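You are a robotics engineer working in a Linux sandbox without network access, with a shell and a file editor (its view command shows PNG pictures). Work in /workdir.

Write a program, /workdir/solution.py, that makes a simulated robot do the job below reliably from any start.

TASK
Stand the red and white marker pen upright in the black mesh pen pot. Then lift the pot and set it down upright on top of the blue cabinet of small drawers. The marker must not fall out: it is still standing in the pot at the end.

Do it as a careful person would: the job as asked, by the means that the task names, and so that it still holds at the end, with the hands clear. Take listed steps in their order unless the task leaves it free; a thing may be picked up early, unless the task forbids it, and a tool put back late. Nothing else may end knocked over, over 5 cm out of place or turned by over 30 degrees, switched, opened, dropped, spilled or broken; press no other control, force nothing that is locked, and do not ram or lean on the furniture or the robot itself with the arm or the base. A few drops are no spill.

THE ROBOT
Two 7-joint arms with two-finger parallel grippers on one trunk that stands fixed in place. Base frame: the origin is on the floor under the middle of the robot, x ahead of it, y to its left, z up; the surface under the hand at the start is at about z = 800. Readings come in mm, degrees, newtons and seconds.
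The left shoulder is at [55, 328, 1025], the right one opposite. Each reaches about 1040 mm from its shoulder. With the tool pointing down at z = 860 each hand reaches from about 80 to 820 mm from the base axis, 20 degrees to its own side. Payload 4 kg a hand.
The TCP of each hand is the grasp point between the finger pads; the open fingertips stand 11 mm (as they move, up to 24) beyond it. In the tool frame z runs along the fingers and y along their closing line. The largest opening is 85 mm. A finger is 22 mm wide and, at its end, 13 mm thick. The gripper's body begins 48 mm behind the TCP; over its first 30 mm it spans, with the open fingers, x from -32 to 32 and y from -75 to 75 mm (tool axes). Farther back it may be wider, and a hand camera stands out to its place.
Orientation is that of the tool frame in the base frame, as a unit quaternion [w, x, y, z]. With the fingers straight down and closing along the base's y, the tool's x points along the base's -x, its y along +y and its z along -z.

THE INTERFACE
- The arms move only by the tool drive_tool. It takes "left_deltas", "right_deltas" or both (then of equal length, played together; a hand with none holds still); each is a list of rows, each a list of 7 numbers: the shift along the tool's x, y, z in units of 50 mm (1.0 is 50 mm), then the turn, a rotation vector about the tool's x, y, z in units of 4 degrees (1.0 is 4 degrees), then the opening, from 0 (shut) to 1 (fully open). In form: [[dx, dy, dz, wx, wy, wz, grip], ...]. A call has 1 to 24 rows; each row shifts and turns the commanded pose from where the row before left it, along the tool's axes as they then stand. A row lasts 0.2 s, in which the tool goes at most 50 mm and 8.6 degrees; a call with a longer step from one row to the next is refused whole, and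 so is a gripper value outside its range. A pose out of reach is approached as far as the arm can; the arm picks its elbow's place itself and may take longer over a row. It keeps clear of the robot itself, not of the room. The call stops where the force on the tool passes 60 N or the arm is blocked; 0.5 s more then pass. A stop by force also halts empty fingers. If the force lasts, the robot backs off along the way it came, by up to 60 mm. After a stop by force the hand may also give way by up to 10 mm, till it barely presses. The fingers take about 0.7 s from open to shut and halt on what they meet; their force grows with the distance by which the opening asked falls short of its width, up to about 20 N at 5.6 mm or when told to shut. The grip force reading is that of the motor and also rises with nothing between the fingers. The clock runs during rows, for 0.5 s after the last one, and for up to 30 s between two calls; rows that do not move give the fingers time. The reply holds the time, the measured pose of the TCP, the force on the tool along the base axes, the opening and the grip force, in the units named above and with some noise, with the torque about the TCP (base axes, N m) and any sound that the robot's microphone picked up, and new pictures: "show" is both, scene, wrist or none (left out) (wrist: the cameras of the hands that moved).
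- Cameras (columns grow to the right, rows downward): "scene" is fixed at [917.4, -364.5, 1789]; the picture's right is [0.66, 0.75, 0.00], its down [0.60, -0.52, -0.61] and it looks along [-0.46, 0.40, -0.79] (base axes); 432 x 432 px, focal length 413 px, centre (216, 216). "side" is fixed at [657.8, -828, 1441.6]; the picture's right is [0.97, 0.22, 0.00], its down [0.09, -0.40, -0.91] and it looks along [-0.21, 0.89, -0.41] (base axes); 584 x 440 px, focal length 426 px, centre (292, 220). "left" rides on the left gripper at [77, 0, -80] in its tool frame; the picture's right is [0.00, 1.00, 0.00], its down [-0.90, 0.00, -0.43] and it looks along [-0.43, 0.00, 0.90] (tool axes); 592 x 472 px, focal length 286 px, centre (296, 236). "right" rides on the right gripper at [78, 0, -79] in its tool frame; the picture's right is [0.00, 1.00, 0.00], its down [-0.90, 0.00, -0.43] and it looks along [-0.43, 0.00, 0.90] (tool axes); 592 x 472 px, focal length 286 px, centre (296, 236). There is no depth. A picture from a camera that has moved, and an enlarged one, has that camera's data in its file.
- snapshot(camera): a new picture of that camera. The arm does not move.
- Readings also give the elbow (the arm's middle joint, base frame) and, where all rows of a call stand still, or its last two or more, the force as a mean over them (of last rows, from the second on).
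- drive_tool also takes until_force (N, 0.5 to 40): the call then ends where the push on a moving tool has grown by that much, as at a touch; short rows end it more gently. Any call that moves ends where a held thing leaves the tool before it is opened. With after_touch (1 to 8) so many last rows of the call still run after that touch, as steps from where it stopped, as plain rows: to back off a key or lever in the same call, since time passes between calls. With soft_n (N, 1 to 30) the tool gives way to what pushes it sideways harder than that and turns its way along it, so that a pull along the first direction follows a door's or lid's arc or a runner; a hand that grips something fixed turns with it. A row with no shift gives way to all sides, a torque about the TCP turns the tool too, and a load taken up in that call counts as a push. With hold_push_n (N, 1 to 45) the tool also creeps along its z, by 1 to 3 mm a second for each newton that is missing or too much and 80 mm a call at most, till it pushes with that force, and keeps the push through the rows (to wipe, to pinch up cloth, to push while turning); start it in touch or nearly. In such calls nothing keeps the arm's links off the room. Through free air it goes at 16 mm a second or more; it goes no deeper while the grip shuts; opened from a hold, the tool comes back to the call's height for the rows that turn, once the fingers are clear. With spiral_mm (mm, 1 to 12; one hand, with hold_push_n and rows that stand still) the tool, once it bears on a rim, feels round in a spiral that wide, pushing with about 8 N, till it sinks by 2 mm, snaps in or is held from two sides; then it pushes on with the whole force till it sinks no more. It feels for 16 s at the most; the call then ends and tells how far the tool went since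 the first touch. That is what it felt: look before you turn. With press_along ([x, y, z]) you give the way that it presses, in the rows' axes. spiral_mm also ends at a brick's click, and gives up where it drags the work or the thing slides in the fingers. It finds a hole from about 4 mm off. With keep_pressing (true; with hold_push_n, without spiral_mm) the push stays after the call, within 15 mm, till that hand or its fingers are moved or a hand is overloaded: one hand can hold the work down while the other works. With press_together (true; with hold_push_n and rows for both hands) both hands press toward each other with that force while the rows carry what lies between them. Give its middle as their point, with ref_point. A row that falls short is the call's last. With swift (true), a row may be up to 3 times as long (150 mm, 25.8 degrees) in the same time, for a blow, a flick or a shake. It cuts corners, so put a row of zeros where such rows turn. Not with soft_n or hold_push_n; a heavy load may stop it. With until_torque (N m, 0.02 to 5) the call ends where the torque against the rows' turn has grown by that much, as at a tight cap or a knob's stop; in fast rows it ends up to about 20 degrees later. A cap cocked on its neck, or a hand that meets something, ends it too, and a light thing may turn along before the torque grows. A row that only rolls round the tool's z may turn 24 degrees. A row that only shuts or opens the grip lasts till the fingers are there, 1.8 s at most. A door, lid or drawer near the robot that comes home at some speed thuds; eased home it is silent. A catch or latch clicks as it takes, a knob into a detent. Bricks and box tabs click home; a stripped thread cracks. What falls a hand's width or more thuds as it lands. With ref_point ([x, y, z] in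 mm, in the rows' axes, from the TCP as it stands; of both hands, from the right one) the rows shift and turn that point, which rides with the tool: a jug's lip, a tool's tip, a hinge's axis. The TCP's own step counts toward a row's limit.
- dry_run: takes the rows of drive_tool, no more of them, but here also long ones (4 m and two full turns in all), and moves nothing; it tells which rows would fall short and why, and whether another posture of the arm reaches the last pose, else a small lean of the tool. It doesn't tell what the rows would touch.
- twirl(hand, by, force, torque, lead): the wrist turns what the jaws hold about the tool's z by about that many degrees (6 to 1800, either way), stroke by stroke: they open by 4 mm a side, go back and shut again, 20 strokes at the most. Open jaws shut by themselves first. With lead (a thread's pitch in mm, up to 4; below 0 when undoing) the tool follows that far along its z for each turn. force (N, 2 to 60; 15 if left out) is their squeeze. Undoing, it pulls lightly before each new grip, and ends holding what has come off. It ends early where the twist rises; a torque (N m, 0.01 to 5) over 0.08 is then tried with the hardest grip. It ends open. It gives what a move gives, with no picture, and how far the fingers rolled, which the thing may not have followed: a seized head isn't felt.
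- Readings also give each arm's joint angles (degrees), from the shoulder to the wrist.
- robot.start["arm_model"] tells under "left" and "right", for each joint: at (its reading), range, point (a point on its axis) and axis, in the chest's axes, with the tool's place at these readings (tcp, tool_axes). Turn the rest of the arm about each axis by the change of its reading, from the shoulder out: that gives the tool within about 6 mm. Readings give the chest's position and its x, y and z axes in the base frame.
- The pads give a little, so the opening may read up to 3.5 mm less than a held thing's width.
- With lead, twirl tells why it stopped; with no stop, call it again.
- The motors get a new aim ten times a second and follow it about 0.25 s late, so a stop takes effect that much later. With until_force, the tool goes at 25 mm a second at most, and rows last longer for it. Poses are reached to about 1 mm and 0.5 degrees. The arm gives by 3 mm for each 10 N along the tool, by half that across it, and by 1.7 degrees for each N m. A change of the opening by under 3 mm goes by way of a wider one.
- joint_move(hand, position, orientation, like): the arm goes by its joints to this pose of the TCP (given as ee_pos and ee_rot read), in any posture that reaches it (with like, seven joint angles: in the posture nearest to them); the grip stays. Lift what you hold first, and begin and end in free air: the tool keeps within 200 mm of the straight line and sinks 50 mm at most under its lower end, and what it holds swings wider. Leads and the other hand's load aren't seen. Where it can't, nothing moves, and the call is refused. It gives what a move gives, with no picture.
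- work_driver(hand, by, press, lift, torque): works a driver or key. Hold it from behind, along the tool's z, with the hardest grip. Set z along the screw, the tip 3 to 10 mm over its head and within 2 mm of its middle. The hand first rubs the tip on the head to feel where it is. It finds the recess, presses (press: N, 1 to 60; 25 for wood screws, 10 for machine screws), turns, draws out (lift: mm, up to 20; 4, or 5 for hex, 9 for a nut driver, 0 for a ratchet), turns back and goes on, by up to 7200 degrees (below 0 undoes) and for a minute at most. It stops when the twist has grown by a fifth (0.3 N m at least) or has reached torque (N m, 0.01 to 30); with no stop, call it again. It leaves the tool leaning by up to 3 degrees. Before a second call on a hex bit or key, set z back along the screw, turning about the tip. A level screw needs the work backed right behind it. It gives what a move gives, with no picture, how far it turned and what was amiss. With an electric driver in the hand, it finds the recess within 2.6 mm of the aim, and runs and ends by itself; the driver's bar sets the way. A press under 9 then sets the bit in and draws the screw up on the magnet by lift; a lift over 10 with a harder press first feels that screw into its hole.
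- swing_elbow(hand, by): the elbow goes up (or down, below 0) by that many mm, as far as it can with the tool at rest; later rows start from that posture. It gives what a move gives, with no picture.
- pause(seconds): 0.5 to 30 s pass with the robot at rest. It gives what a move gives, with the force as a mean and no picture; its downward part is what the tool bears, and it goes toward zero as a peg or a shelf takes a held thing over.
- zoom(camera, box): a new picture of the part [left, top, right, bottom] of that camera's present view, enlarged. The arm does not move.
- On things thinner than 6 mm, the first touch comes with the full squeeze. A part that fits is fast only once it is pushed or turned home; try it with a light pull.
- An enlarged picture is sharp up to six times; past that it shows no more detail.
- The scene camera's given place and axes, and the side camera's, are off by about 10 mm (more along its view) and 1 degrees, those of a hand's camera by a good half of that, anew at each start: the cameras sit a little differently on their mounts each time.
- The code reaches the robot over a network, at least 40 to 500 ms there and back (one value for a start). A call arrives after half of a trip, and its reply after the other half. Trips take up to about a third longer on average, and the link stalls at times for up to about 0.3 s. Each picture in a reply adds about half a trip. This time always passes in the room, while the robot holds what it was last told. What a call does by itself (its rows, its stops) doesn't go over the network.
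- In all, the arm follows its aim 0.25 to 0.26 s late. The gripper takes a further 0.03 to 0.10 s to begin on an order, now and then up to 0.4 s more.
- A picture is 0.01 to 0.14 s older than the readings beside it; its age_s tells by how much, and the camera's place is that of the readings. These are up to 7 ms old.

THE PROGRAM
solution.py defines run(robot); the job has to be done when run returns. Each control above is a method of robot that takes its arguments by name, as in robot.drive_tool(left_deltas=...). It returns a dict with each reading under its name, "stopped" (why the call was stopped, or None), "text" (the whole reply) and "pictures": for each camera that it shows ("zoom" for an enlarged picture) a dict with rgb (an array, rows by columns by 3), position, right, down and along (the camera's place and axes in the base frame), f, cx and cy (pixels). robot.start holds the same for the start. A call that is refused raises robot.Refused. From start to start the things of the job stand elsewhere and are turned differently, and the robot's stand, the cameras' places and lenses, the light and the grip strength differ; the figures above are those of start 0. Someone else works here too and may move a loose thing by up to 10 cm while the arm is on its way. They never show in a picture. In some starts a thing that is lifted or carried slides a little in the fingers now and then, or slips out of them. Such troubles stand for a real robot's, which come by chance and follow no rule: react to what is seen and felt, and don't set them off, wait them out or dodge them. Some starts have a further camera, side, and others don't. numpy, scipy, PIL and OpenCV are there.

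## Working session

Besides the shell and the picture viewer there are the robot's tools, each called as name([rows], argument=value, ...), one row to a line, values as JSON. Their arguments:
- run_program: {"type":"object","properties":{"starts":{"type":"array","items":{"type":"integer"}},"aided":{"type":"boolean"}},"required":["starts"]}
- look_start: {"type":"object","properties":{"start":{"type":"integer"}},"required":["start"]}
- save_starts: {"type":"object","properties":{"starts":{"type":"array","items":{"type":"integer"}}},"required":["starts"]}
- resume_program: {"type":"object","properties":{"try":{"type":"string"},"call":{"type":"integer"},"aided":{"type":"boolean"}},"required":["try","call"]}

Start 0 reads:
time: 0.0
left_ee_pos: [373.5, 335.3, 1129.4]
left_ee_rot: [0.0, 0.0, 1.0, 0.0]
left_ft_force: [-0.5, 0.7, -0.4]
left_wrist_torque: [-0.03, 0.01, 0.01]
left_finger_gap: 85.1
left_gripper_force: 0.0
left_joint angles: [-109.8, -22.0, -76.4, 89.8, -21.4, 95.2, -147.6]
left_elbow: [107.2, 172.5, 1417.1]
right_ee_pos: [373.7, -335.4, 1129.5]
right_ee_rot: [0.001, 0.0, 1.0, 0.0]
right_ft_force: [-0.9, -0.8, 0.5]
right_wrist_torque: [-0.02, -0.01, -0.02]
right_finger_gap: 85.2
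right_gripper_force: 0.0
right_joint angles: [-109.4, -21.5, -76.7, 89.9, -21.0, 94.9, -148.2]
right_elbow: [104.4, -175.3, 1414.7]
chest position: [-0.0, -0.1, 1024.7]
chest axes: [[1.0, 0.0, 0.0], [0.0, 1.0, 0.0], [0.0, 0.0, 1.0]]
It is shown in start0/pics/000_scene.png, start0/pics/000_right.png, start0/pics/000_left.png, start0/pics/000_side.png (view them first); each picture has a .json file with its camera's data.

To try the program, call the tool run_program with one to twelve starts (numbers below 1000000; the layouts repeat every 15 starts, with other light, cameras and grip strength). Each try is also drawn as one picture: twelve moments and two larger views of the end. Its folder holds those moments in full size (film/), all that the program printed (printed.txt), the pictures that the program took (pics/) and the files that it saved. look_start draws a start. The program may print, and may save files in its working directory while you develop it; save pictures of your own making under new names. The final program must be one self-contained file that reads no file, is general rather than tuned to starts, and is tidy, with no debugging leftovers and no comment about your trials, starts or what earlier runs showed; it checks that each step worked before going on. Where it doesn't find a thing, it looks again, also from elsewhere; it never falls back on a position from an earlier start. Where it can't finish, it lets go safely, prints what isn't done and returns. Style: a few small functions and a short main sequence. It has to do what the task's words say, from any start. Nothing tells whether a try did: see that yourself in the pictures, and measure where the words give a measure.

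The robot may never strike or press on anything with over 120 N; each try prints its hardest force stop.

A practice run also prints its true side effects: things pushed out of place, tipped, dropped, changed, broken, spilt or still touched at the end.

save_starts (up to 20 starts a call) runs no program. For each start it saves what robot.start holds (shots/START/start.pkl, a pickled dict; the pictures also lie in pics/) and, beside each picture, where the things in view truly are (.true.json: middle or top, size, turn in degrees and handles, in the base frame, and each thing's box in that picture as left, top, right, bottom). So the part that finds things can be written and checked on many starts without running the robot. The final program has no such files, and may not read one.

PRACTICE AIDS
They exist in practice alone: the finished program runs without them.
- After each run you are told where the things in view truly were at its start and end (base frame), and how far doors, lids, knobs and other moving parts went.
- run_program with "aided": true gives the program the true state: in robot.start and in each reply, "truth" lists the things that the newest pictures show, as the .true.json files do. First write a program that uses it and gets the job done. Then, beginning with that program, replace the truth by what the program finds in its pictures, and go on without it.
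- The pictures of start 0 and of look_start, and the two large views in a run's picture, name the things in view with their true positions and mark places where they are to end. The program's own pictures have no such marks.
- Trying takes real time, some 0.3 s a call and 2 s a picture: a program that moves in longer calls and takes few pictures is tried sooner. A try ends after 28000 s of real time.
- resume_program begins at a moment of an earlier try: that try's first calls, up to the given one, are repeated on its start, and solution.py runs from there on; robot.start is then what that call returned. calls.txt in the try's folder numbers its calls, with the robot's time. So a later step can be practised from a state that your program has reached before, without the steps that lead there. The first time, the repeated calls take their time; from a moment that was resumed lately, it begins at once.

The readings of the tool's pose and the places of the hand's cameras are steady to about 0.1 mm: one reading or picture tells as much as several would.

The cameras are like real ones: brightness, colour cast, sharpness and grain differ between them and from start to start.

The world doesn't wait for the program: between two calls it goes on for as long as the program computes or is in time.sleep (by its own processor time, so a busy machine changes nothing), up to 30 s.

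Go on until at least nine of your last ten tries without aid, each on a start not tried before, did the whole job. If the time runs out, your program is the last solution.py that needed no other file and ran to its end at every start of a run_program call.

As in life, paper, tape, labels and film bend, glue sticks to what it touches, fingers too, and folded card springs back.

```bash
cd /workdir; ls -laR . | head -50; cat start0/pics/*.json; nproc; free -g; python3 -c "import cv2, scipy, numpy, sys; print(cv2.__version__, scipy.__version__, numpy.__version__, sys.version)"; pip list 2>/dev/null
```

```text
.:
total 16
drwxr-xr-x  4 agent agent 4096 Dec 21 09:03 .
drwxr-xr-x 22 root  root  4096 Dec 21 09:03 ..
drwxr-xr-x  2 agent agent 4096 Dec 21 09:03 pics
drwxr-xr-x  3 agent agent 4096 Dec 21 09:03 start0

./pics:
total 8
drwxr-xr-x 2 agent agent 4096 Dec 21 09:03 .
drwxr-xr-x 4 agent agent 4096 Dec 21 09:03 ..

./start0:
total 12
drwxr-xr-x 3 agent agent 4096 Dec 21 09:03 .
drwxr-xr-x 4 agent agent 4096 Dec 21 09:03 ..
drwxr-xr-x 2 agent agent 4096 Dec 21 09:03 pics

./start0/pics:
total 1380
drwxr-xr-x 2 agent agent   4096 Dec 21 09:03 .
drwxr-xr-x 3 agent agent   4096 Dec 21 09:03 ..
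-rw-r--r-- 1 agent agent    191 Jan  1  1970 000_left.json
-rw-r--r-- 1 agent agent 364937 Jan  1  1970 000_left.png
-rw-r--r-- 1 agent agent    195 Jan  1  1970 000_right.json
-rw-r--r-- 1 agent agent 418288 Jan  1  1970 000_right.png
-rw-r--r-- 1 agent agent    194 Jan  1  1970 000_scene.json
-rw-r--r-- 1 agent agent 246820 Jan  1  1970 000_scene.png
-rw-r--r-- 1 agent agent    194 Jan  1  1970 000_side.json
-rw-r--r-- 1 agent agent 344780 Jan  1  1970 000_side.png
{"position": [297.0, 336.2, 1208.8], "right": [-0.0004, 1.0, -0.0004], "down": [0.9028, 0.0006, 0.43], "along": [0.43, -0.0002, -0.9028], "f": 286.0, "cx": 296.0, "cy": 236.0, "age_s": 0.031}{"position": [296.1, -336.1, 1208.0], "right": [-0.001, 1.0, -0.0009], "down": [0.9021, 0.0012, 0.4316], "along": [0.4316, -0.0003, -0.9021], "f": 286.0, "cx": 296.0, "cy": 236.0, "age_s": 0.037}{"position": [917.4, -364.5, 1789.0], "right": [0.6563, 0.7545, 0.0], "down": [0.5997, -0.5215, -0.607], "along": [-0.458, 0.3983, -0.7947], "f": 413.0, "cx": 216.0, "cy": 216.0, "age_s": 0.033}{"position": [657.8, -828.0, 1441.6], "right": [0.9745, 0.2246, 0.0], "down": [0.091, -0.395, -0.9142], "along": [-0.2053, 0.8908, -0.4054], "f": 426.4, "cx": 292.0, "cy": 220.0, "age_s": 0.032}2
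               total        used        free      shared  buff/cache   available
Mem:               3           0           3           0           0           3
Swap:              0           0           0
4.12.0 1.16.1 2.3.5 3.13.15 (main, Aug  5 2026, 12:25:43) [GCC 15.3.0]
```

View /workdir/start0/pics/000_scene.png

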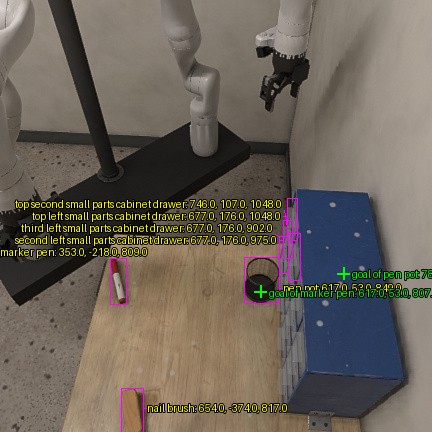

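View /workdir/start0/pics/000_right.png

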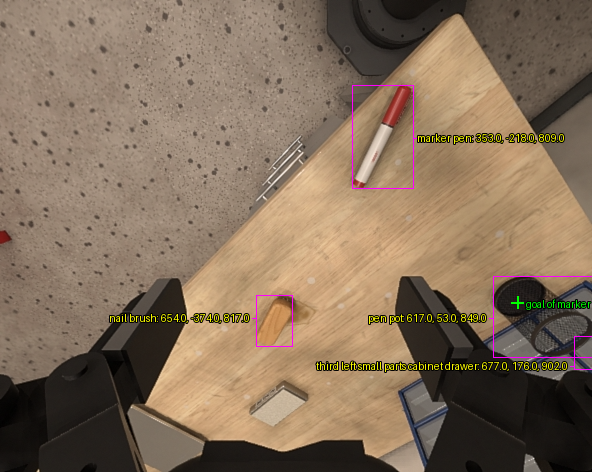

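View /workdir/start0/pics/000_left.png

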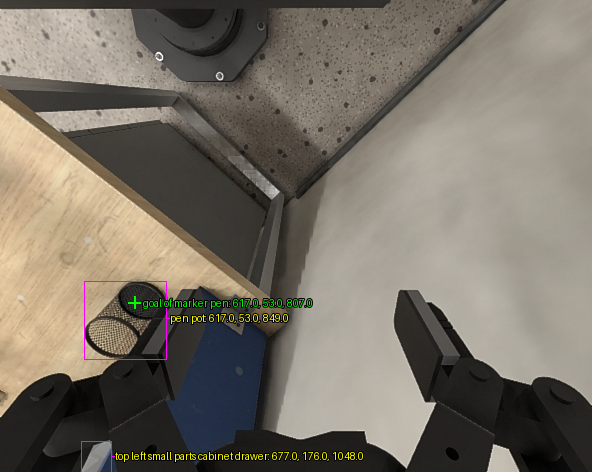

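View /workdir/start0/pics/000_side.png

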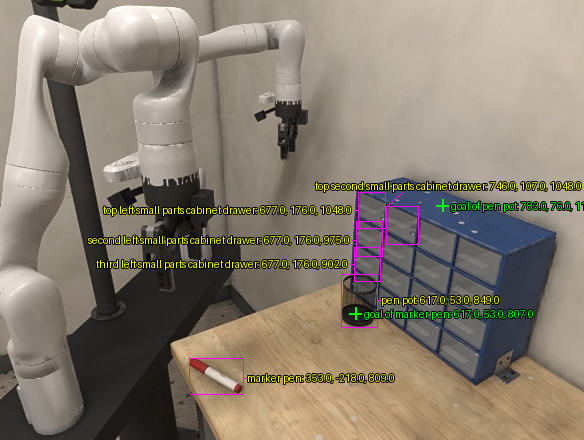

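save_starts(starts=[0,1,2,3,4,5,6,7,8,9,10,11,12,13,14,15,16,17,18,19])

```text
shots/0: start.pkl, pics/000_scene.true.json, pics/000_right.true.json, pics/000_left.true.json, pics/000_side.true.json
shots/1: start.pkl, pics/000_scene.true.json, pics/000_right.true.json, pics/000_left.true.json, pics/000_side.true.json
shots/2: start.pkl, pics/000_scene.true.json, pics/000_right.true.json, pics/000_left.true.json, pics/000_side.true.json
shots/3: start.pkl, pics/000_scene.true.json, pics/000_right.true.json, pics/000_left.true.json, pics/000_side.true.json
shots/4: start.pkl, pics/000_scene.true.json, pics/000_right.true.json, pics/000_left.true.json, pics/000_side.true.json
shots/5: start.pkl, pics/000_scene.true.json, pics/000_right.true.json, pics/000_left.true.json, pics/000_side.true.json
shots/6: start.pkl, pics/000_scene.true.json, pics/000_right.true.json, pics/000_left.true.json, pics/000_side.true.json
shots/7: start.pkl, pics/000_scene.true.json, pics/000_right.true.json, pics/000_left.true.json, pics/000_side.true.json
shots/8: start.pkl, pics/000_scene.true.json, pics/000_right.true.json, pics/000_left.true.json, pics/000_side.true.json
shots/9: start.pkl, pics/000_scene.true.json, pics/000_right.true.json, pics/000_left.true.json, pics/000_side.true.json
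shots/10: start.pkl, pics/000_scene.true.json, pics/000_right.true.json, pics/000_left.true.json, pics/000_side.true.json
shots/11: start.pkl, pics/000_scene.true.json, pics/000_right.true.json, pics/000_left.true.json, pics/000_side.true.json
shots/12: start.pkl, pics/000_scene.true.json, pics/000_right.true.json, pics/000_left.true.json, pics/000_side.true.json
shots/13: start.pkl, pics/000_scene.true.json, pics/000_right.true.json, pics/000_left.true.json, pics/000_side.true.json
shots/14: start.pkl, pics/000_scene.true.json, pics/000_right.true.json, pics/000_left.true.json, pics/000_side.true.json
shots/15: start.pkl, pics/000_scene.true.json, pics/000_right.true.json, pics/000_left.true.json, pics/000_side.true.json
shots/16: start.pkl, pics/000_scene.true.json, pics/000_right.true.json, pics/000_left.true.json, pics/000_side.true.json
shots/17: start.pkl, pics/000_scene.true.json, pics/000_right.true.json, pics/000_left.true.json, pics/000_side.true.json
shots/18: start.pkl, pics/000_scene.true.json, pics/000_right.true.json, pics/000_left.true.json, pics/000_side.true.json
shots/19: start.pkl, pics/000_scene.true.json, pics/000_right.true.json, pics/000_left.true.json, pics/000_side.true.json
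```

```bash
cd /workdir; ls -R shots/0; for f in shots/0/pics/*.true.json; do echo $f; cat $f; echo; done; python3 -c "
import pickle
s=pickle.load(open('shots/0/start.pkl','rb'))
for k,v in s.items():
    if k=='pictures':
        for c,p in v.items(): print(c,{kk:(vv.shape if hasattr(vv,'shape') else vv) for kk,vv in p.items()})
    else: print(repr(k),':',v)
"
```

```text
shots/0:
pics
start.pkl

shots/0/pics:
000_left.json
000_left.png
000_left.true.json
000_right.json
000_right.png
000_right.true.json
000_scene.json
000_scene.png
000_scene.true.json
000_side.json
000_side.png
000_side.true.json
shots/0/pics/000_left.true.json
{"time_s": 0.0, "things": [{"name": "marker pen", "centre": [353.0, -218.0, 809.0], "size": [135.0, 20.0, 18.0], "yaw": 159.0, "tilt": 0, "foot_top_z": [800.0, 818.0]}, {"name": "pen pot", "centre": [617.0, 53.0, 849.0], "size": [80.0, 80.0, 98.0], "yaw": -99.0, "tilt": 0, "foot_top_z": [800.0, 898.0], "box": [84, 281, 166, 359]}, {"name": "small parts cabinet top", "top": [783.0, 76.0, 1100.0], "size": [388.0, 148.0], "yaw": -45.0}, {"name": "top left small parts cabinet drawer", "centre": [677.0, 176.0, 1048.0], "handles": [[618.0, 117.0, 1063.0]], "moves": "slides", "axis": [-0.71, -0.71, 0.0], "now": 0.0, "shut_open": [0.0, 125.0], "box": [81, 441, 111, 472]}, {"name": "second left small parts cabinet drawer", "centre": [677.0, 176.0, 975.0], "handles": [[618.0, 117.0, 990.0]], "moves": "slides", "axis": [-0.71, -0.71, 0.0], "now": 0.0, "shut_open": [0.0, 125.0]}, {"name": "third left small parts cabinet drawer", "centre": [677.0, 176.0, 902.0], "handles": [[618.0, 117.0, 917.0]], "moves": "slides", "axis": [-0.71, -0.71, 0.0], "now": 0.0, "shut_open": [0.0, 125.0]}, {"name": "nail brush", "centre": [654.0, -374.0, 817.0], "size": [95.0,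 36.0, 34.0], "yaw": -25.0, "tilt": 0, "foot_top_z": [800.0, 834.0]}, {"name": "top second small parts cabinet drawer", "centre": [746.0, 107.0, 1048.0], "handles": [[687.0, 48.0, 1063.0]], "moves": "slides", "axis": [-0.71, -0.71, 0.0], "now": 0.0, "shut_open": [0.0, 125.0]}]}
shots/0/pics/000_right.true.json
{"time_s": 0.0, "things": [{"name": "marker pen", "centre": [353.0, -218.0, 809.0], "size": [135.0, 20.0, 18.0], "yaw": 159.0, "tilt": 0, "foot_top_z": [800.0, 818.0], "box": [352, 85, 413, 188]}, {"name": "pen pot", "centre": [617.0, 53.0, 849.0], "size": [80.0, 80.0, 98.0], "yaw": -99.0, "tilt": 0, "foot_top_z": [800.0, 898.0], "box": [493, 276, 592, 357]}, {"name": "small parts cabinet top", "top": [783.0, 76.0, 1100.0], "size": [388.0, 148.0], "yaw": -45.0}, {"name": "top left small parts cabinet drawer", "centre": [677.0, 176.0, 1048.0], "handles": [[618.0, 117.0, 1063.0]], "moves": "slides", "axis": [-0.71, -0.71, 0.0], "now": 0.0, "shut_open": [0.0, 125.0]}, {"name": "second left small parts cabinet drawer", "centre": [677.0, 176.0, 975.0], "handles": [[618.0, 117.0, 990.0]], "moves": "slides", "axis": [-0.71, -0.71, 0.0], "now": 0.0, "shut_open": [0.0, 125.0]}, {"name": "third left small parts cabinet drawer", "centre": [677.0, 176.0, 902.0], "handles": [[618.0, 117.0, 917.0]], "moves": "slides", "axis": [-0.71, -0.71, 0.0], "now": 0.0, "shut_open": [0.0, 125.0], "box": [574, 336, 592, 369]}, {"name": "nail brush", "centre": [654.0, -374.0, 817.0], "size": [95.0, 36.0, 34.0], "yaw": -25.0, "tilt": 0, "foot_top_z": [800.0, 834.0], "box": [256, 295, 292, 346]}, {"name": "top second small parts cabinet drawer", "centre": [746.0, 107.0, 1048.0], "handles": [[687.0, 48.0, 1063.0]], "moves": "slides", "axis": [-0.71, -0.71, 0.0], "now": 0.0, "shut_open": [0.0, 125.0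]}]}
shots/0/pics/000_scene.true.json
{"time_s": 0.0, "things": [{"name": "marker pen", "centre": [353.0, -218.0, 809.0], "size": [135.0, 20.0, 18.0], "yaw": 159.0, "tilt": 0, "foot_top_z": [800.0, 818.0], "box": [110, 258, 126, 304]}, {"name": "pen pot", "centre": [617.0, 53.0, 849.0], "size": [80.0, 80.0, 98.0], "yaw": -99.0, "tilt": 0, "foot_top_z": [800.0, 898.0], "box": [244, 257, 279, 303]}, {"name": "small parts cabinet top", "top": [783.0, 76.0, 1100.0], "size": [388.0, 148.0], "yaw": -45.0}, {"name": "top left small parts cabinet drawer", "centre": [677.0, 176.0, 1048.0], "handles": [[618.0, 117.0, 1063.0]], "moves": "slides", "axis": [-0.71, -0.71, 0.0], "now": 0.0, "shut_open": [0.0, 125.0], "box": [287, 198, 297, 240]}, {"name": "second left small parts cabinet drawer", "centre": [677.0, 176.0, 975.0], "handles": [[618.0, 117.0, 990.0]], "moves": "slides", "axis": [-0.71, -0.71, 0.0], "now": 0.0, "shut_open": [0.0, 125.0], "box": [283, 220, 292, 258]}, {"name": "third left small parts cabinet drawer", "centre": [677.0, 176.0, 902.0], "handles": [[618.0, 117.0, 917.0]], "moves": "slides", "axis": [-0.71, -0.71, 0.0], "now": 0.0, "shut_open": [0.0, 125.0], "box": [279, 236, 288, 273]}, {"name": "nail brush", "centre": [654.0, -374.0, 817.0], "size": [95.0, 36.0, 34.0], "yaw": -25.0, "tilt": 0, "foot_top_z": [800.0, 834.0], "box": [121, 388, 143, 432]}, {"name": "top second small parts cabinet drawer", "centre": [746.0, 107.0, 1048.0], "handles": [[687.0, 48.0, 1063.0]], "moves": "slides", "axis": [-0.71, -0.71, 0.0], "now": 0.0, "shut_open": [0.0, 125.0], "box": [288, 233, 300, 280]}]}
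shots/0/pics/000_side.true.json
{"time_s": 0.0, "things": [{"name": "marker pen", "centre": [353.0, -218.0, 809.0], "size": [135.0, 20.0, 18.0], "yaw": 159.0, "tilt": 0, "foot_top_z": [800.0, 818.0], "box": [189, 358, 243, 394]}, {"name": "pen pot", "centre": [617.0, 53.0, 849.0], "size": [80.0, 80.0, 98.0], "yaw": -99.0, "tilt": 0, "foot_top_z": [800.0, 898.0], "box": [341, 274, 377, 327]}, {"name": "small parts cabinet top", "top": [783.0, 76.0, 1100.0], "size": [388.0, 148.0], "yaw": -45.0}, {"name": "top left small parts cabinet drawer", "centre": [677.0, 176.0, 1048.0], "handles": [[618.0, 117.0, 1063.0]], "moves": "slides", "axis": [-0.71, -0.71, 0.0], "now": 0.0, "shut_open": [0.0, 125.0], "box": [358, 192, 385, 228]}, {"name": "second left small parts cabinet drawer", "centre": [677.0, 176.0, 975.0], "handles": [[618.0, 117.0, 990.0]], "moves": "slides", "axis": [-0.71, -0.71, 0.0], "now": 0.0, "shut_open": [0.0, 125.0], "box": [356, 221, 382, 256]}, {"name": "third left small parts cabinet drawer", "centre": [677.0, 176.0, 902.0], "handles": [[618.0, 117.0, 917.0]], "moves": "slides", "axis": [-0.71, -0.71, 0.0], "now": 0.0, "shut_open": [0.0, 125.0], "box": [354, 247, 380, 281]}, {"name": "nail brush", "centre": [654.0, -374.0, 817.0], "size": [95.0, 36.0, 34.0], "yaw": -25.0, "tilt": 0, "foot_top_z": [800.0, 834.0]}, {"name": "top second small parts cabinet drawer", "centre": [746.0, 107.0, 1048.0], "handles": [[687.0, 48.0, 1063.0]], "moves": "slides", "axis": [-0.71, -0.71, 0.0], "now": 0.0, "shut_open": [0.0, 125.0], "box": [386, 206, 418, 244]}]}
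'stopped' : None
'text' : time: 0.0
left_ee_pos: [373.5, 335.3, 1129.4]
left_ee_rot: [0.0, 0.0, 1.0, 0.0]
left_ft_force: [-0.5, 0.7, -0.4]
left_wrist_torque: [-0.03, 0.01, 0.01]
left_finger_gap: 85.1
left_gripper_force: 0.0
left_joint angles: [-109.8, -22.0, -76.4, 89.8, -21.4, 95.2, -147.6]
left_elbow: [107.2, 172.5, 1417.1]
right_ee_pos: [373.7, -335.4, 1129.5]
right_ee_rot: [0.001, 0.0, 1.0, 0.0]
right_ft_force: [-0.9, -0.8, 0.5]
right_wrist_torque: [-0.02, -0.01, -0.02]
right_finger_gap: 85.2
right_gripper_force: 0.0
right_joint angles: [-109.4, -21.5, -76.7, 89.9, -21.0, 94.9, -148.2]
right_elbow: [104.4, -175.3, 1414.7]
chest position: [-0.0, -0.1, 1024.7]
chest axes: [[1.0, 0.0, 0.0], [0.0, 1.0, 0.0], [0.0, 0.0, 1.0]]
'time' : 0.0
'left_ee_pos' : [373.5, 335.3, 1129.4]
'left_ee_rot' : [0.0, 0.0, 1.0, 0.0]
'left_ft_force' : [-0.5, 0.7, -0.4]
'left_wrist_torque' : [-0.03, 0.01, 0.01]
'left_finger_gap' : 85.1
'left_gripper_force' : 0.0
'left_joint angles' : [-109.8, -22.0, -76.4, 89.8, -21.4, 95.2, -147.6]
'left_elbow' : [107.2, 172.5, 1417.1]
'right_ee_pos' : [373.7, -335.4, 1129.5]
'right_ee_rot' : [0.001, 0.0, 1.0, 0.0]
'right_ft_force' : [-0.9, -0.8, 0.5]
'right_wrist_torque' : [-0.02, -0.01, -0.02]
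'right_finger_gap' : 85.2
'right_gripper_force' : 0.0
'right_joint angles' : [-109.4, -21.5, -76.7, 89.9, -21.0, 94.9, -148.2]
'right_elbow' : [104.4, -175.3, 1414.7]
'chest position' : [-0.0, -0.1, 1024.7]
'chest axes' : [[1.0, 0.0, 0.0], [0.0, 1.0, 0.0], [0.0, 0.0, 1.0]]
scene {'position': (3,), 'right': (3,), 'down': (3,), 'along': (3,), 'f': 413.0, 'cx': 216.0, 'cy': 216.0, 'age_s': 0.033, 'rgb': (432, 432, 3)}
right {'position': (3,), 'right': (3,), 'down': (3,), 'along': (3,), 'f': 286.0, 'cx': 296.0, 'cy': 236.0, 'age_s': 0.037, 'rgb': (472, 592, 3)}
left {'position': (3,), 'right': (3,), 'down': (3,), 'along': (3,), 'f': 286.0, 'cx': 296.0, 'cy': 236.0, 'age_s': 0.031, 'rgb': (472, 592, 3)}
side {'position': (3,), 'right': (3,), 'down': (3,), 'along': (3,), 'f': 426.4, 'cx': 292.0, 'cy': 220.0, 'age_s': 0.032, 'rgb': (440, 584, 3)}
'arm_model' : {'left': {'at': [-109.78, -21.99, -76.36, 89.81, -21.43, 95.24, -147.62], 'range': [[-175.0, 175.0], [-126.0, 126.0], [-175.0, 175.0], [2.0, 145.0], [-175.0, 175.0], [-117.0, 117.0], [-175.0, 175.0]], 'point': [[60.0, 330.0, -128.4], [54.9, 328.2, 0.0], [75.6, 251.9, 195.1], [105.6, 172.9, 387.8], [284.2, 279.2, 404.6], [373.4, 335.5, 414.2], [373.5, 335.4, 246.8]], 'axis': [[0.0, 0.0, -1.0], [-0.941, -0.3383, 0.0], [0.1267, -0.3523, 0.9273], [-0.5267, 0.7682, 0.3638], [0.841, 0.5334, 0.0913], [-0.5356, 0.8445, 0.0], [0.0001, 0.0, -1.0]], 'slides': [False, False, False, False, False, False, False], 'tcp': [373.5, 335.4, 104.7], 'tool_axes': [[-1.0, 0.0, -0.0001], [0.0, 1.0, 0.0], [0.0001, 0.0, -1.0]]}, 'right': {'at': [-109.42, -21.51, -76.72, 89.85, -21.03, 94.88, -148.21], 'range': [[-175.0, 175.0], [-126.0, 126.0], [-175.0, 175.0], [2.0, 145.0], [-175.0, 175.0], [-117.0, 117.0], [-175.0, 175.0]], 'point': [[60.0, -330.0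, -128.4], [54.9, -328.2, 0.0], [74.6, -253.3, 195.7], [103.5, -175.6, 389.2], [283.4, -279.9, 404.9], [373.2, -335.3, 414.1], [373.6, -335.2, 246.7]], 'axis': [[0.0, 0.0, 1.0], [0.9431, -0.3325, 0.0], [-0.1219, -0.3459, -0.9303], [0.5176, 0.7776, -0.3569], [-0.8472, 0.5242, -0.0866], [0.5261, 0.8504, 0.0007], [-0.0017, 0.0003, 1.0]], 'slides': [False, False, False, False, False, False, False], 'tcp': [373.8, -335.2, 104.6], 'tool_axes': [[-1.0, -0.0008, -0.0017], [-0.0008, 1.0, -0.0003], [0.0017, -0.0003, -1.0]]}}
```

```bash
cd /workdir; mkdir -p dev; cat > dev/ov.py <<'E'
import pickle, json, numpy as np, cv2, sys
for i in range(20):
    s=pickle.load(open(f'shots/{i}/start.pkl','rb'))
    print('==',i,list(s['pictures']),s['left_ee_pos'],s['right_ee_pos'],s['chest position'], np.round(s['pictures']['scene']['position']), s['pictures']['scene']['f'], s['pictures']['scene']['rgb'].shape, s['pictures']['right']['rgb'].shape,s['pictures']['right']['f'])
    T={}
    for c in s['pictures']:
        for t in json.load(open(f'shots/{i}/pics/000_{c}.true.json'))['things']:
            T.setdefault(t['name'],dict(t,seen=[]))
            if 'box' in t: T[t['name']]['seen'].append(c)
    for n,t in T.items():
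        if 'drawer' in n: continue
        print('   ',n,t.get('centre',t.get('top')),t.get('size'),t.get('yaw'),t.get('foot_top_z'),t['seen'])
E
python3 dev/ov.py
cat > dev/mont.py <<'E'
import pickle, numpy as np, cv2, sys
def tile(ims,n,h=None):
    H=max(i.shape[0] for i in ims);W=max(i.shape[1] for i in ims)
    ims=[cv2.copyMakeBorder(i,0,H-i.shape[0],0,W-i.shape[1],0) for i in ims]
    while len(ims)%n: ims.append(np.zeros_like(ims[0]))
    return np.vstack([np.hstack(ims[k:k+n]) for k in range(0,len(ims),n)])
if __name__=='__main__':
  for cam in ['scene','right','left','side']:
    ims=[]
    for i in range(15):
        s=pickle.load(open(f'shots/{i}/start.pkl','rb'))
        im=s['pictures'][cam]['rgb'][...,::-1].copy() if cam in s['pictures'] else np.zeros((10,10,3),np.uint8)
        cv2.putText(im,str(i),(5,25),0,0.8,(0,255,255),2)
        ims.append(im)
    cv2.imwrite(f'dev/m_{cam}.png',tile(ims,4))
E
python3 dev/mont.py
```

```text
== 0 ['scene', 'right', 'left', 'side'] [373.5, 335.3, 1129.4] [373.7, -335.4, 1129.5] [-0.0, -0.1, 1024.7] [ 917. -364. 1789.] 413.0 (432, 432, 3) (472, 592, 3) 286.0
    marker pen [353.0, -218.0, 809.0] [135.0, 20.0, 18.0] 159.0 [800.0, 818.0] ['scene', 'right', 'side']
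    pen pot [617.0, 53.0, 849.0] [80.0, 80.0, 98.0] -99.0 [800.0, 898.0] ['scene', 'right', 'left', 'side']
    small parts cabinet top [783.0, 76.0, 1100.0] [388.0, 148.0] -45.0 None []
    nail brush [654.0, -374.0, 817.0] [95.0, 36.0, 34.0] -25.0 [800.0, 834.0] ['scene', 'right']
== 1 ['scene', 'right', 'left', 'side'] [309.9, 213.4, 1281.9] [374.0, -335.5, 1129.1] [0.1, -0.0, 1024.8] [ 706. -636. 1649.] 392.9 (432, 432, 3) (472, 592, 3) 286.0
    marker pen [639.0, -98.0, 809.0] [135.0, 20.0, 18.0] 116.0 [800.0, 818.0] ['scene', 'right', 'left', 'side']
    pen pot [451.0, 147.0, 849.0] [80.0, 80.0, 98.0] -139.0 [800.0, 898.0] ['scene', 'right', 'left', 'side']
    small parts cabinet top [819.0, 324.0, 1100.0] [388.0, 148.0] -45.0 None []
== 2 ['scene', 'right', 'left', 'side'] [373.7, 335.2, 1129.4] [373.7, -335.3, 1129.3] [0.1, 0.1, 1025.0] [ 749. -588. 1688.] 389.9 (432, 432, 3) (472, 592, 3) 286.0
    marker pen [610.0, -196.0, 809.0] [135.0, 20.0, 18.0] 133.0 [800.0, 818.0] ['scene', 'right', 'left', 'side']
    pen pot [579.0, -45.0, 849.0] [80.0, 80.0, 98.0] 132.0 [800.0, 898.0] ['scene', 'right', 'left', 'side']
    small parts cabinet top [819.0, 253.0, 1100.0] [388.0, 148.0] -45.0 None []
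== 3 ['scene', 'right', 'left', 'side'] [373.3, 335.6, 1129.2] [499.1, -335.3, 1129.5] [0.1, 0.1, 1025.0] [1338. -267. 1567.] 367.5 (432, 432, 3) (472, 592, 3) 286.0
    marker pen [636.0, -240.0, 809.0] [135.0, 20.0, 18.0] 142.0 [800.0, 818.0] ['scene', 'right', 'side']
    pen pot [669.0, -71.0, 849.0] [80.0, 80.0, 98.0] 12.0 [800.0, 898.0] ['scene', 'right', 'left', 'side']
    small parts cabinet top [819.0, 324.0, 1100.0] [388.0, 148.0] -45.0 None []
    nail brush [750.0, -187.0, 817.0] [95.0, 36.0, 34.0] -25.0 [800.0, 834.0] ['scene', 'right', 'left', 'side']
== 4 ['scene', 'right', 'left', 'side'] [340.7, 308.6, 1282.0] [499.0, -335.3, 1129.5] [-0.1, 0.0, 1024.9] [ 967. -615. 2044.] 593.5 (432, 432, 3) (472, 592, 3) 286.0
    marker pen [549.0, -90.0, 809.0] [135.0, 20.0, 18.0] 164.0 [800.0, 818.0] ['scene', 'right', 'left', 'side']
    pen pot [543.0, 204.0, 849.0] [80.0, 80.0, 98.0] -36.0 [800.0, 898.0] ['scene', 'left', 'side']
    small parts cabinet top [819.0, 324.0, 1100.0] [388.0, 148.0] -45.0 None []
    nail brush [720.0, -157.0, 817.0] [95.0, 36.0, 34.0] -25.0 [800.0, 834.0] ['scene', 'right', 'left', 'side']
    coin cell [694.0, 387.0, 1032.0] [20.0, 20.0, 3.0] 45.0 [1031.0, 1034.0] ['left']
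== 5 ['scene', 'right', 'left', 'side'] [373.4, 335.5, 1129.4] [373.7, -335.1, 1129.4] [0.1, 0.1, 1024.9] [ 892. -524. 1715.] 358.0 (432, 432, 3) (472, 592, 3) 286.0
    marker pen [757.0, -165.0, 809.0] [135.0, 20.0, 18.0] 37.0 [800.0, 818.0] ['scene', 'right', 'left', 'side']
    pen pot [650.0, -62.0, 849.0] [80.0, 80.0, 98.0] -37.0 [800.0, 898.0] ['scene', 'right', 'left', 'side']
    small parts cabinet top [854.0, 147.0, 1100.0] [388.0, 148.0] -45.0 None []
== 6 ['scene', 'right', 'left', 'side'] [322.7, 327.5, 1281.5] [373.8, -335.3, 1129.4] [-0.1, -0.1, 1024.8] [1157. -198. 1640.] 335.4 (432, 432, 3) (472, 592, 3) 286.0
    marker pen [387.0, -23.0, 809.0] [135.0, 20.0, 18.0] -12.0 [800.0, 818.0] ['scene', 'right', 'left', 'side']
    pen pot [482.0, 208.0, 849.0] [80.0, 80.0, 98.0] -158.0 [800.0, 898.0] ['scene', 'left', 'side']
    small parts cabinet top [783.0, 288.0, 1100.0] [388.0, 148.0] -45.0 None []
    coin cell [658.0, 352.0, 1032.0] [20.0, 20.0, 3.0] 45.0 [1031.0, 1034.0] ['left']
== 7 ['scene', 'right', 'left', 'side'] [308.8, 215.0, 1282.1] [373.4, -335.3, 1129.6] [0.1, -0.1, 1024.9] [ 850. -534. 1652.] 375.1 (432, 432, 3) (472, 592, 3) 286.0
    marker pen [701.0, 19.0, 809.0] [135.0, 20.0, 18.0] 96.0 [800.0, 818.0] ['scene', 'right', 'left', 'side']
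    pen pot [561.0, 132.0, 849.0] [80.0, 80.0, 98.0] 6.0 [800.0, 898.0] ['scene', 'right', 'left', 'side']
    small parts cabinet top [783.0, 288.0, 1100.0] [388.0, 148.0] -45.0 None []
== 8 ['scene', 'right', 'left', 'side'] [333.4, 174.1, 1281.7] [499.0, -335.3, 1129.5] [0.1, -0.0, 1024.7] [1034. -502. 1618.] 350.9 (432, 432, 3) (472, 592, 3) 286.0
    marker pen [451.0, -54.0, 809.0] [135.0, 20.0, 18.0] 128.0 [800.0, 818.0] ['scene', 'right', 'left', 'side']
    pen pot [721.0, 66.0, 849.0] [80.0, 80.0, 98.0] -169.0 [800.0, 898.0] ['scene', 'right', 'left', 'side']
    small parts cabinet top [819.0, 324.0, 1100.0] [388.0, 148.0] -45.0 None []
    nail brush [776.0, -213.0, 817.0] [95.0, 36.0, 34.0] -25.0 [800.0, 834.0] ['scene', 'right', 'left', 'side']
== 9 ['scene', 'right', 'left', 'side'] [332.3, 176.6, 1281.7] [373.3, -335.4, 1129.4] [0.1, -0.0, 1024.7] [ 977. -353. 1844.] 361.9 (432, 432, 3) (472, 592, 3) 286.0
    marker pen [725.0, -226.0, 809.0] [135.0, 20.0, 18.0] -142.0 [800.0, 818.0] ['scene', 'right', 'left', 'side']
    pen pot [655.0, 117.0, 849.0] [80.0, 80.0, 98.0] 17.0 [800.0, 898.0] ['scene', 'right', 'left', 'side']
    small parts cabinet top [783.0, 288.0, 1100.0] [388.0, 148.0] -45.0 None []
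    nail brush [688.0, -373.0, 817.0] [95.0, 36.0, 34.0] -25.0 [800.0, 834.0] ['scene', 'right', 'left', 'side']
== 10 ['scene', 'right', 'left', 'side'] [332.0, 176.8, 1281.5] [373.3, -335.3, 1129.5] [0.1, 0.0, 1024.6] [ 866. -642. 1692.] 381.4 (432, 432, 3) (472, 592, 3) 286.0
    marker pen [709.0, -206.0, 809.0] [135.0, 20.0, 18.0] 145.0 [800.0, 818.0] ['scene', 'right', 'left', 'side']
    pen pot [445.0, -1.0, 849.0] [80.0, 80.0, 98.0] -51.0 [800.0, 898.0] ['scene', 'right', 'left', 'side']
    small parts cabinet top [783.0, 288.0, 1100.0] [388.0, 148.0] -45.0 None []
    coin cell [658.0, 352.0, 1032.0] [20.0, 20.0, 3.0] 45.0 [1031.0, 1034.0] ['left']
== 11 ['scene', 'right', 'left', 'side'] [330.7, 178.6, 1281.7] [373.3, -335.3, 1129.5] [-0.1, 0.1, 1024.8] [ 710. -659. 1593.] 421.0 (432, 432, 3) (472, 592, 3) 286.0
    marker pen [615.0, -102.0, 809.0] [135.0, 20.0, 18.0] 36.0 [800.0, 818.0] ['scene', 'right', 'left', 'side']
    pen pot [689.0, 117.0, 849.0] [80.0, 80.0, 98.0] -156.0 [800.0, 898.0] ['scene', 'right', 'left', 'side']
    small parts cabinet top [783.0, 288.0, 1100.0] [388.0, 148.0] -45.0 None []
    nail brush [689.0, -371.0, 817.0] [95.0, 36.0, 34.0] -25.0 [800.0, 834.0] ['right', 'left', 'side']
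    coin cell [658.0, 352.0, 1032.0] [20.0, 20.0, 3.0] 45.0 [1031.0, 1034.0] ['left']
== 12 ['scene', 'right', 'left', 'side'] [373.7, 335.2, 1129.3] [373.6, -335.4, 1129.3] [0.0, 0.1, 1024.9] [ 945. -590. 1690.] 378.6 (432, 432, 3) (472, 592, 3) 286.0
    marker pen [616.0, -284.0, 809.0] [135.0, 20.0, 18.0] -62.0 [800.0, 818.0] ['scene', 'right', 'side']
    pen pot [440.0, -6.0, 849.0] [80.0, 80.0, 98.0] -121.0 [800.0, 898.0] ['scene', 'right', 'left', 'side']
    small parts cabinet top [783.0, 288.0, 1100.0] [388.0, 148.0] -45.0 None []
    coin cell [658.0, 352.0, 1032.0] [20.0, 20.0, 3.0] 45.0 [1031.0, 1034.0] ['left']
== 13 ['scene', 'right', 'left', 'side'] [324.5, 190.2, 1281.6] [373.3, -335.3, 1129.7] [0.0, 0.1, 1024.6] [ 735. -554. 1788.] 405.8 (432, 432, 3) (472, 592, 3) 286.0
    marker pen [741.0, -211.0, 809.0] [135.0, 20.0, 18.0] -131.0 [800.0, 818.0] ['scene', 'right', 'left', 'side']
    pen pot [751.0, 122.0, 849.0] [80.0, 80.0, 98.0] 147.0 [800.0, 898.0] ['scene', 'right', 'left', 'side']
    small parts cabinet top [783.0, 288.0, 1100.0] [388.0, 148.0] -45.0 None []
    coin cell [658.0, 352.0, 1032.0] [20.0, 20.0, 3.0] 45.0 [1031.0, 1034.0] ['left']
== 14 ['scene', 'right', 'left', 'side'] [373.7, 335.4, 1129.4] [373.7, -335.3, 1129.1] [-0.2, 0.1, 1024.7] [1219. -299. 1598.] 350.0 (432, 432, 3) (472, 592, 3) 286.0
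    marker pen [676.0, 21.0, 809.0] [135.0, 20.0, 18.0] -19.0 [800.0, 818.0] ['scene', 'right', 'left', 'side']
    pen pot [737.0, -132.0, 849.0] [80.0, 80.0, 98.0] -80.0 [800.0, 898.0] ['scene', 'right', 'left', 'side']
    small parts cabinet top [783.0, 288.0, 1100.0] [388.0, 148.0] -45.0 None []
    coin cell [658.0, 352.0, 1032.0] [20.0, 20.0, 3.0] 45.0 [1031.0, 1034.0] ['left']
== 15 ['scene', 'right', 'left', 'side'] [373.6, 335.3, 1129.6] [373.6, -335.2, 1129.4] [-0.0, -0.0, 1024.8] [  956. -1003.  1690.] 544.4 (432, 432, 3) (472, 592, 3) 286.0
    marker pen [353.0, -218.0, 809.0] [135.0, 20.0, 18.0] 159.0 [800.0, 818.0] ['scene', 'right', 'side']
    pen pot [617.0, 53.0, 849.0] [80.0, 80.0, 98.0] -99.0 [800.0, 898.0] ['scene', 'right', 'left', 'side']
    small parts cabinet top [783.0, 76.0, 1100.0] [388.0, 148.0] -45.0 None []
    nail brush [654.0, -374.0, 817.0] [95.0, 36.0, 34.0] -25.0 [800.0, 834.0] ['scene', 'right']
== 16 ['scene', 'right', 'left', 'side'] [342.7, 306.3, 1281.9] [499.0, -335.4, 1129.5] [0.1, -0.1, 1024.6] [1049. -294. 1762.] 348.4 (432, 432, 3) (472, 592, 3) 286.0
    marker pen [639.0, -98.0, 809.0] [135.0, 20.0, 18.0] 116.0 [800.0, 818.0] ['scene', 'right', 'left', 'side']
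    pen pot [451.0, 147.0, 849.0] [80.0, 80.0, 98.0] -139.0 [800.0, 898.0] ['scene', 'left', 'side']
    small parts cabinet top [819.0, 324.0, 1100.0] [388.0, 148.0] -45.0 None []
    nail brush [789.0, -226.0, 817.0] [95.0, 36.0, 34.0] -25.0 [800.0, 834.0] ['scene', 'right', 'left', 'side']
    coin cell [694.0, 387.0, 1032.0] [20.0, 20.0, 3.0] 45.0 [1031.0, 1034.0] ['left']
== 17 ['scene', 'right', 'left', 'side'] [373.9, 335.1, 1129.5] [331.5, -177.7, 1281.5] [0.2, 0.0, 1024.9] [1100. -333. 1703.] 382.1 (432, 432, 3) (472, 592, 3) 286.0
    marker pen [610.0, -196.0, 809.0] [135.0, 20.0, 18.0] 133.0 [800.0, 818.0] ['scene', 'right', 'left', 'side']
    pen pot [579.0, -45.0, 849.0] [80.0, 80.0, 98.0] 132.0 [800.0, 898.0] ['scene', 'right', 'left', 'side']
    small parts cabinet top [819.0, 253.0, 1100.0] [388.0, 148.0] -45.0 None []
    coin cell [694.0, 317.0, 1032.0] [20.0, 20.0, 3.0] 45.0 [1031.0, 1034.0] ['right']
== 18 ['scene', 'right', 'left', 'side'] [373.9, 335.1, 1129.5] [499.1, -335.5, 1129.7] [-0.1, 0.1, 1024.8] [1187. -440. 1614.] 352.5 (432, 432, 3) (472, 592, 3) 286.0
    marker pen [636.0, -240.0, 809.0] [135.0, 20.0, 18.0] 142.0 [800.0, 818.0] ['scene', 'right', 'side']
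    pen pot [669.0, -71.0, 849.0] [80.0, 80.0, 98.0] 12.0 [800.0, 898.0] ['scene', 'right', 'left', 'side']
    small parts cabinet top [819.0, 324.0, 1100.0] [388.0, 148.0] -45.0 None []
    nail brush [750.0, -187.0, 817.0] [95.0, 36.0, 34.0] -25.0 [800.0, 834.0] ['scene', 'right', 'left', 'side']
== 19 ['scene', 'right', 'left', 'side'] [345.7, 303.3, 1281.8] [373.8, -335.6, 1129.2] [-0.1, -0.2, 1024.8] [ 633. -636. 1619.] 391.1 (432, 432, 3) (472, 592, 3) 286.0
    marker pen [549.0, -90.0, 809.0] [135.0, 20.0, 18.0] 164.0 [800.0, 818.0] ['scene', 'right', 'left', 'side']
    pen pot [543.0, 204.0, 849.0] [80.0, 80.0, 98.0] -36.0 [800.0, 898.0] ['scene', 'left', 'side']
    small parts cabinet top [819.0, 324.0, 1100.0] [388.0, 148.0] -45.0 None []
    coin cell [694.0, 387.0, 1032.0] [20.0, 20.0, 3.0] 45.0 [1031.0, 1034.0] ['left']
```

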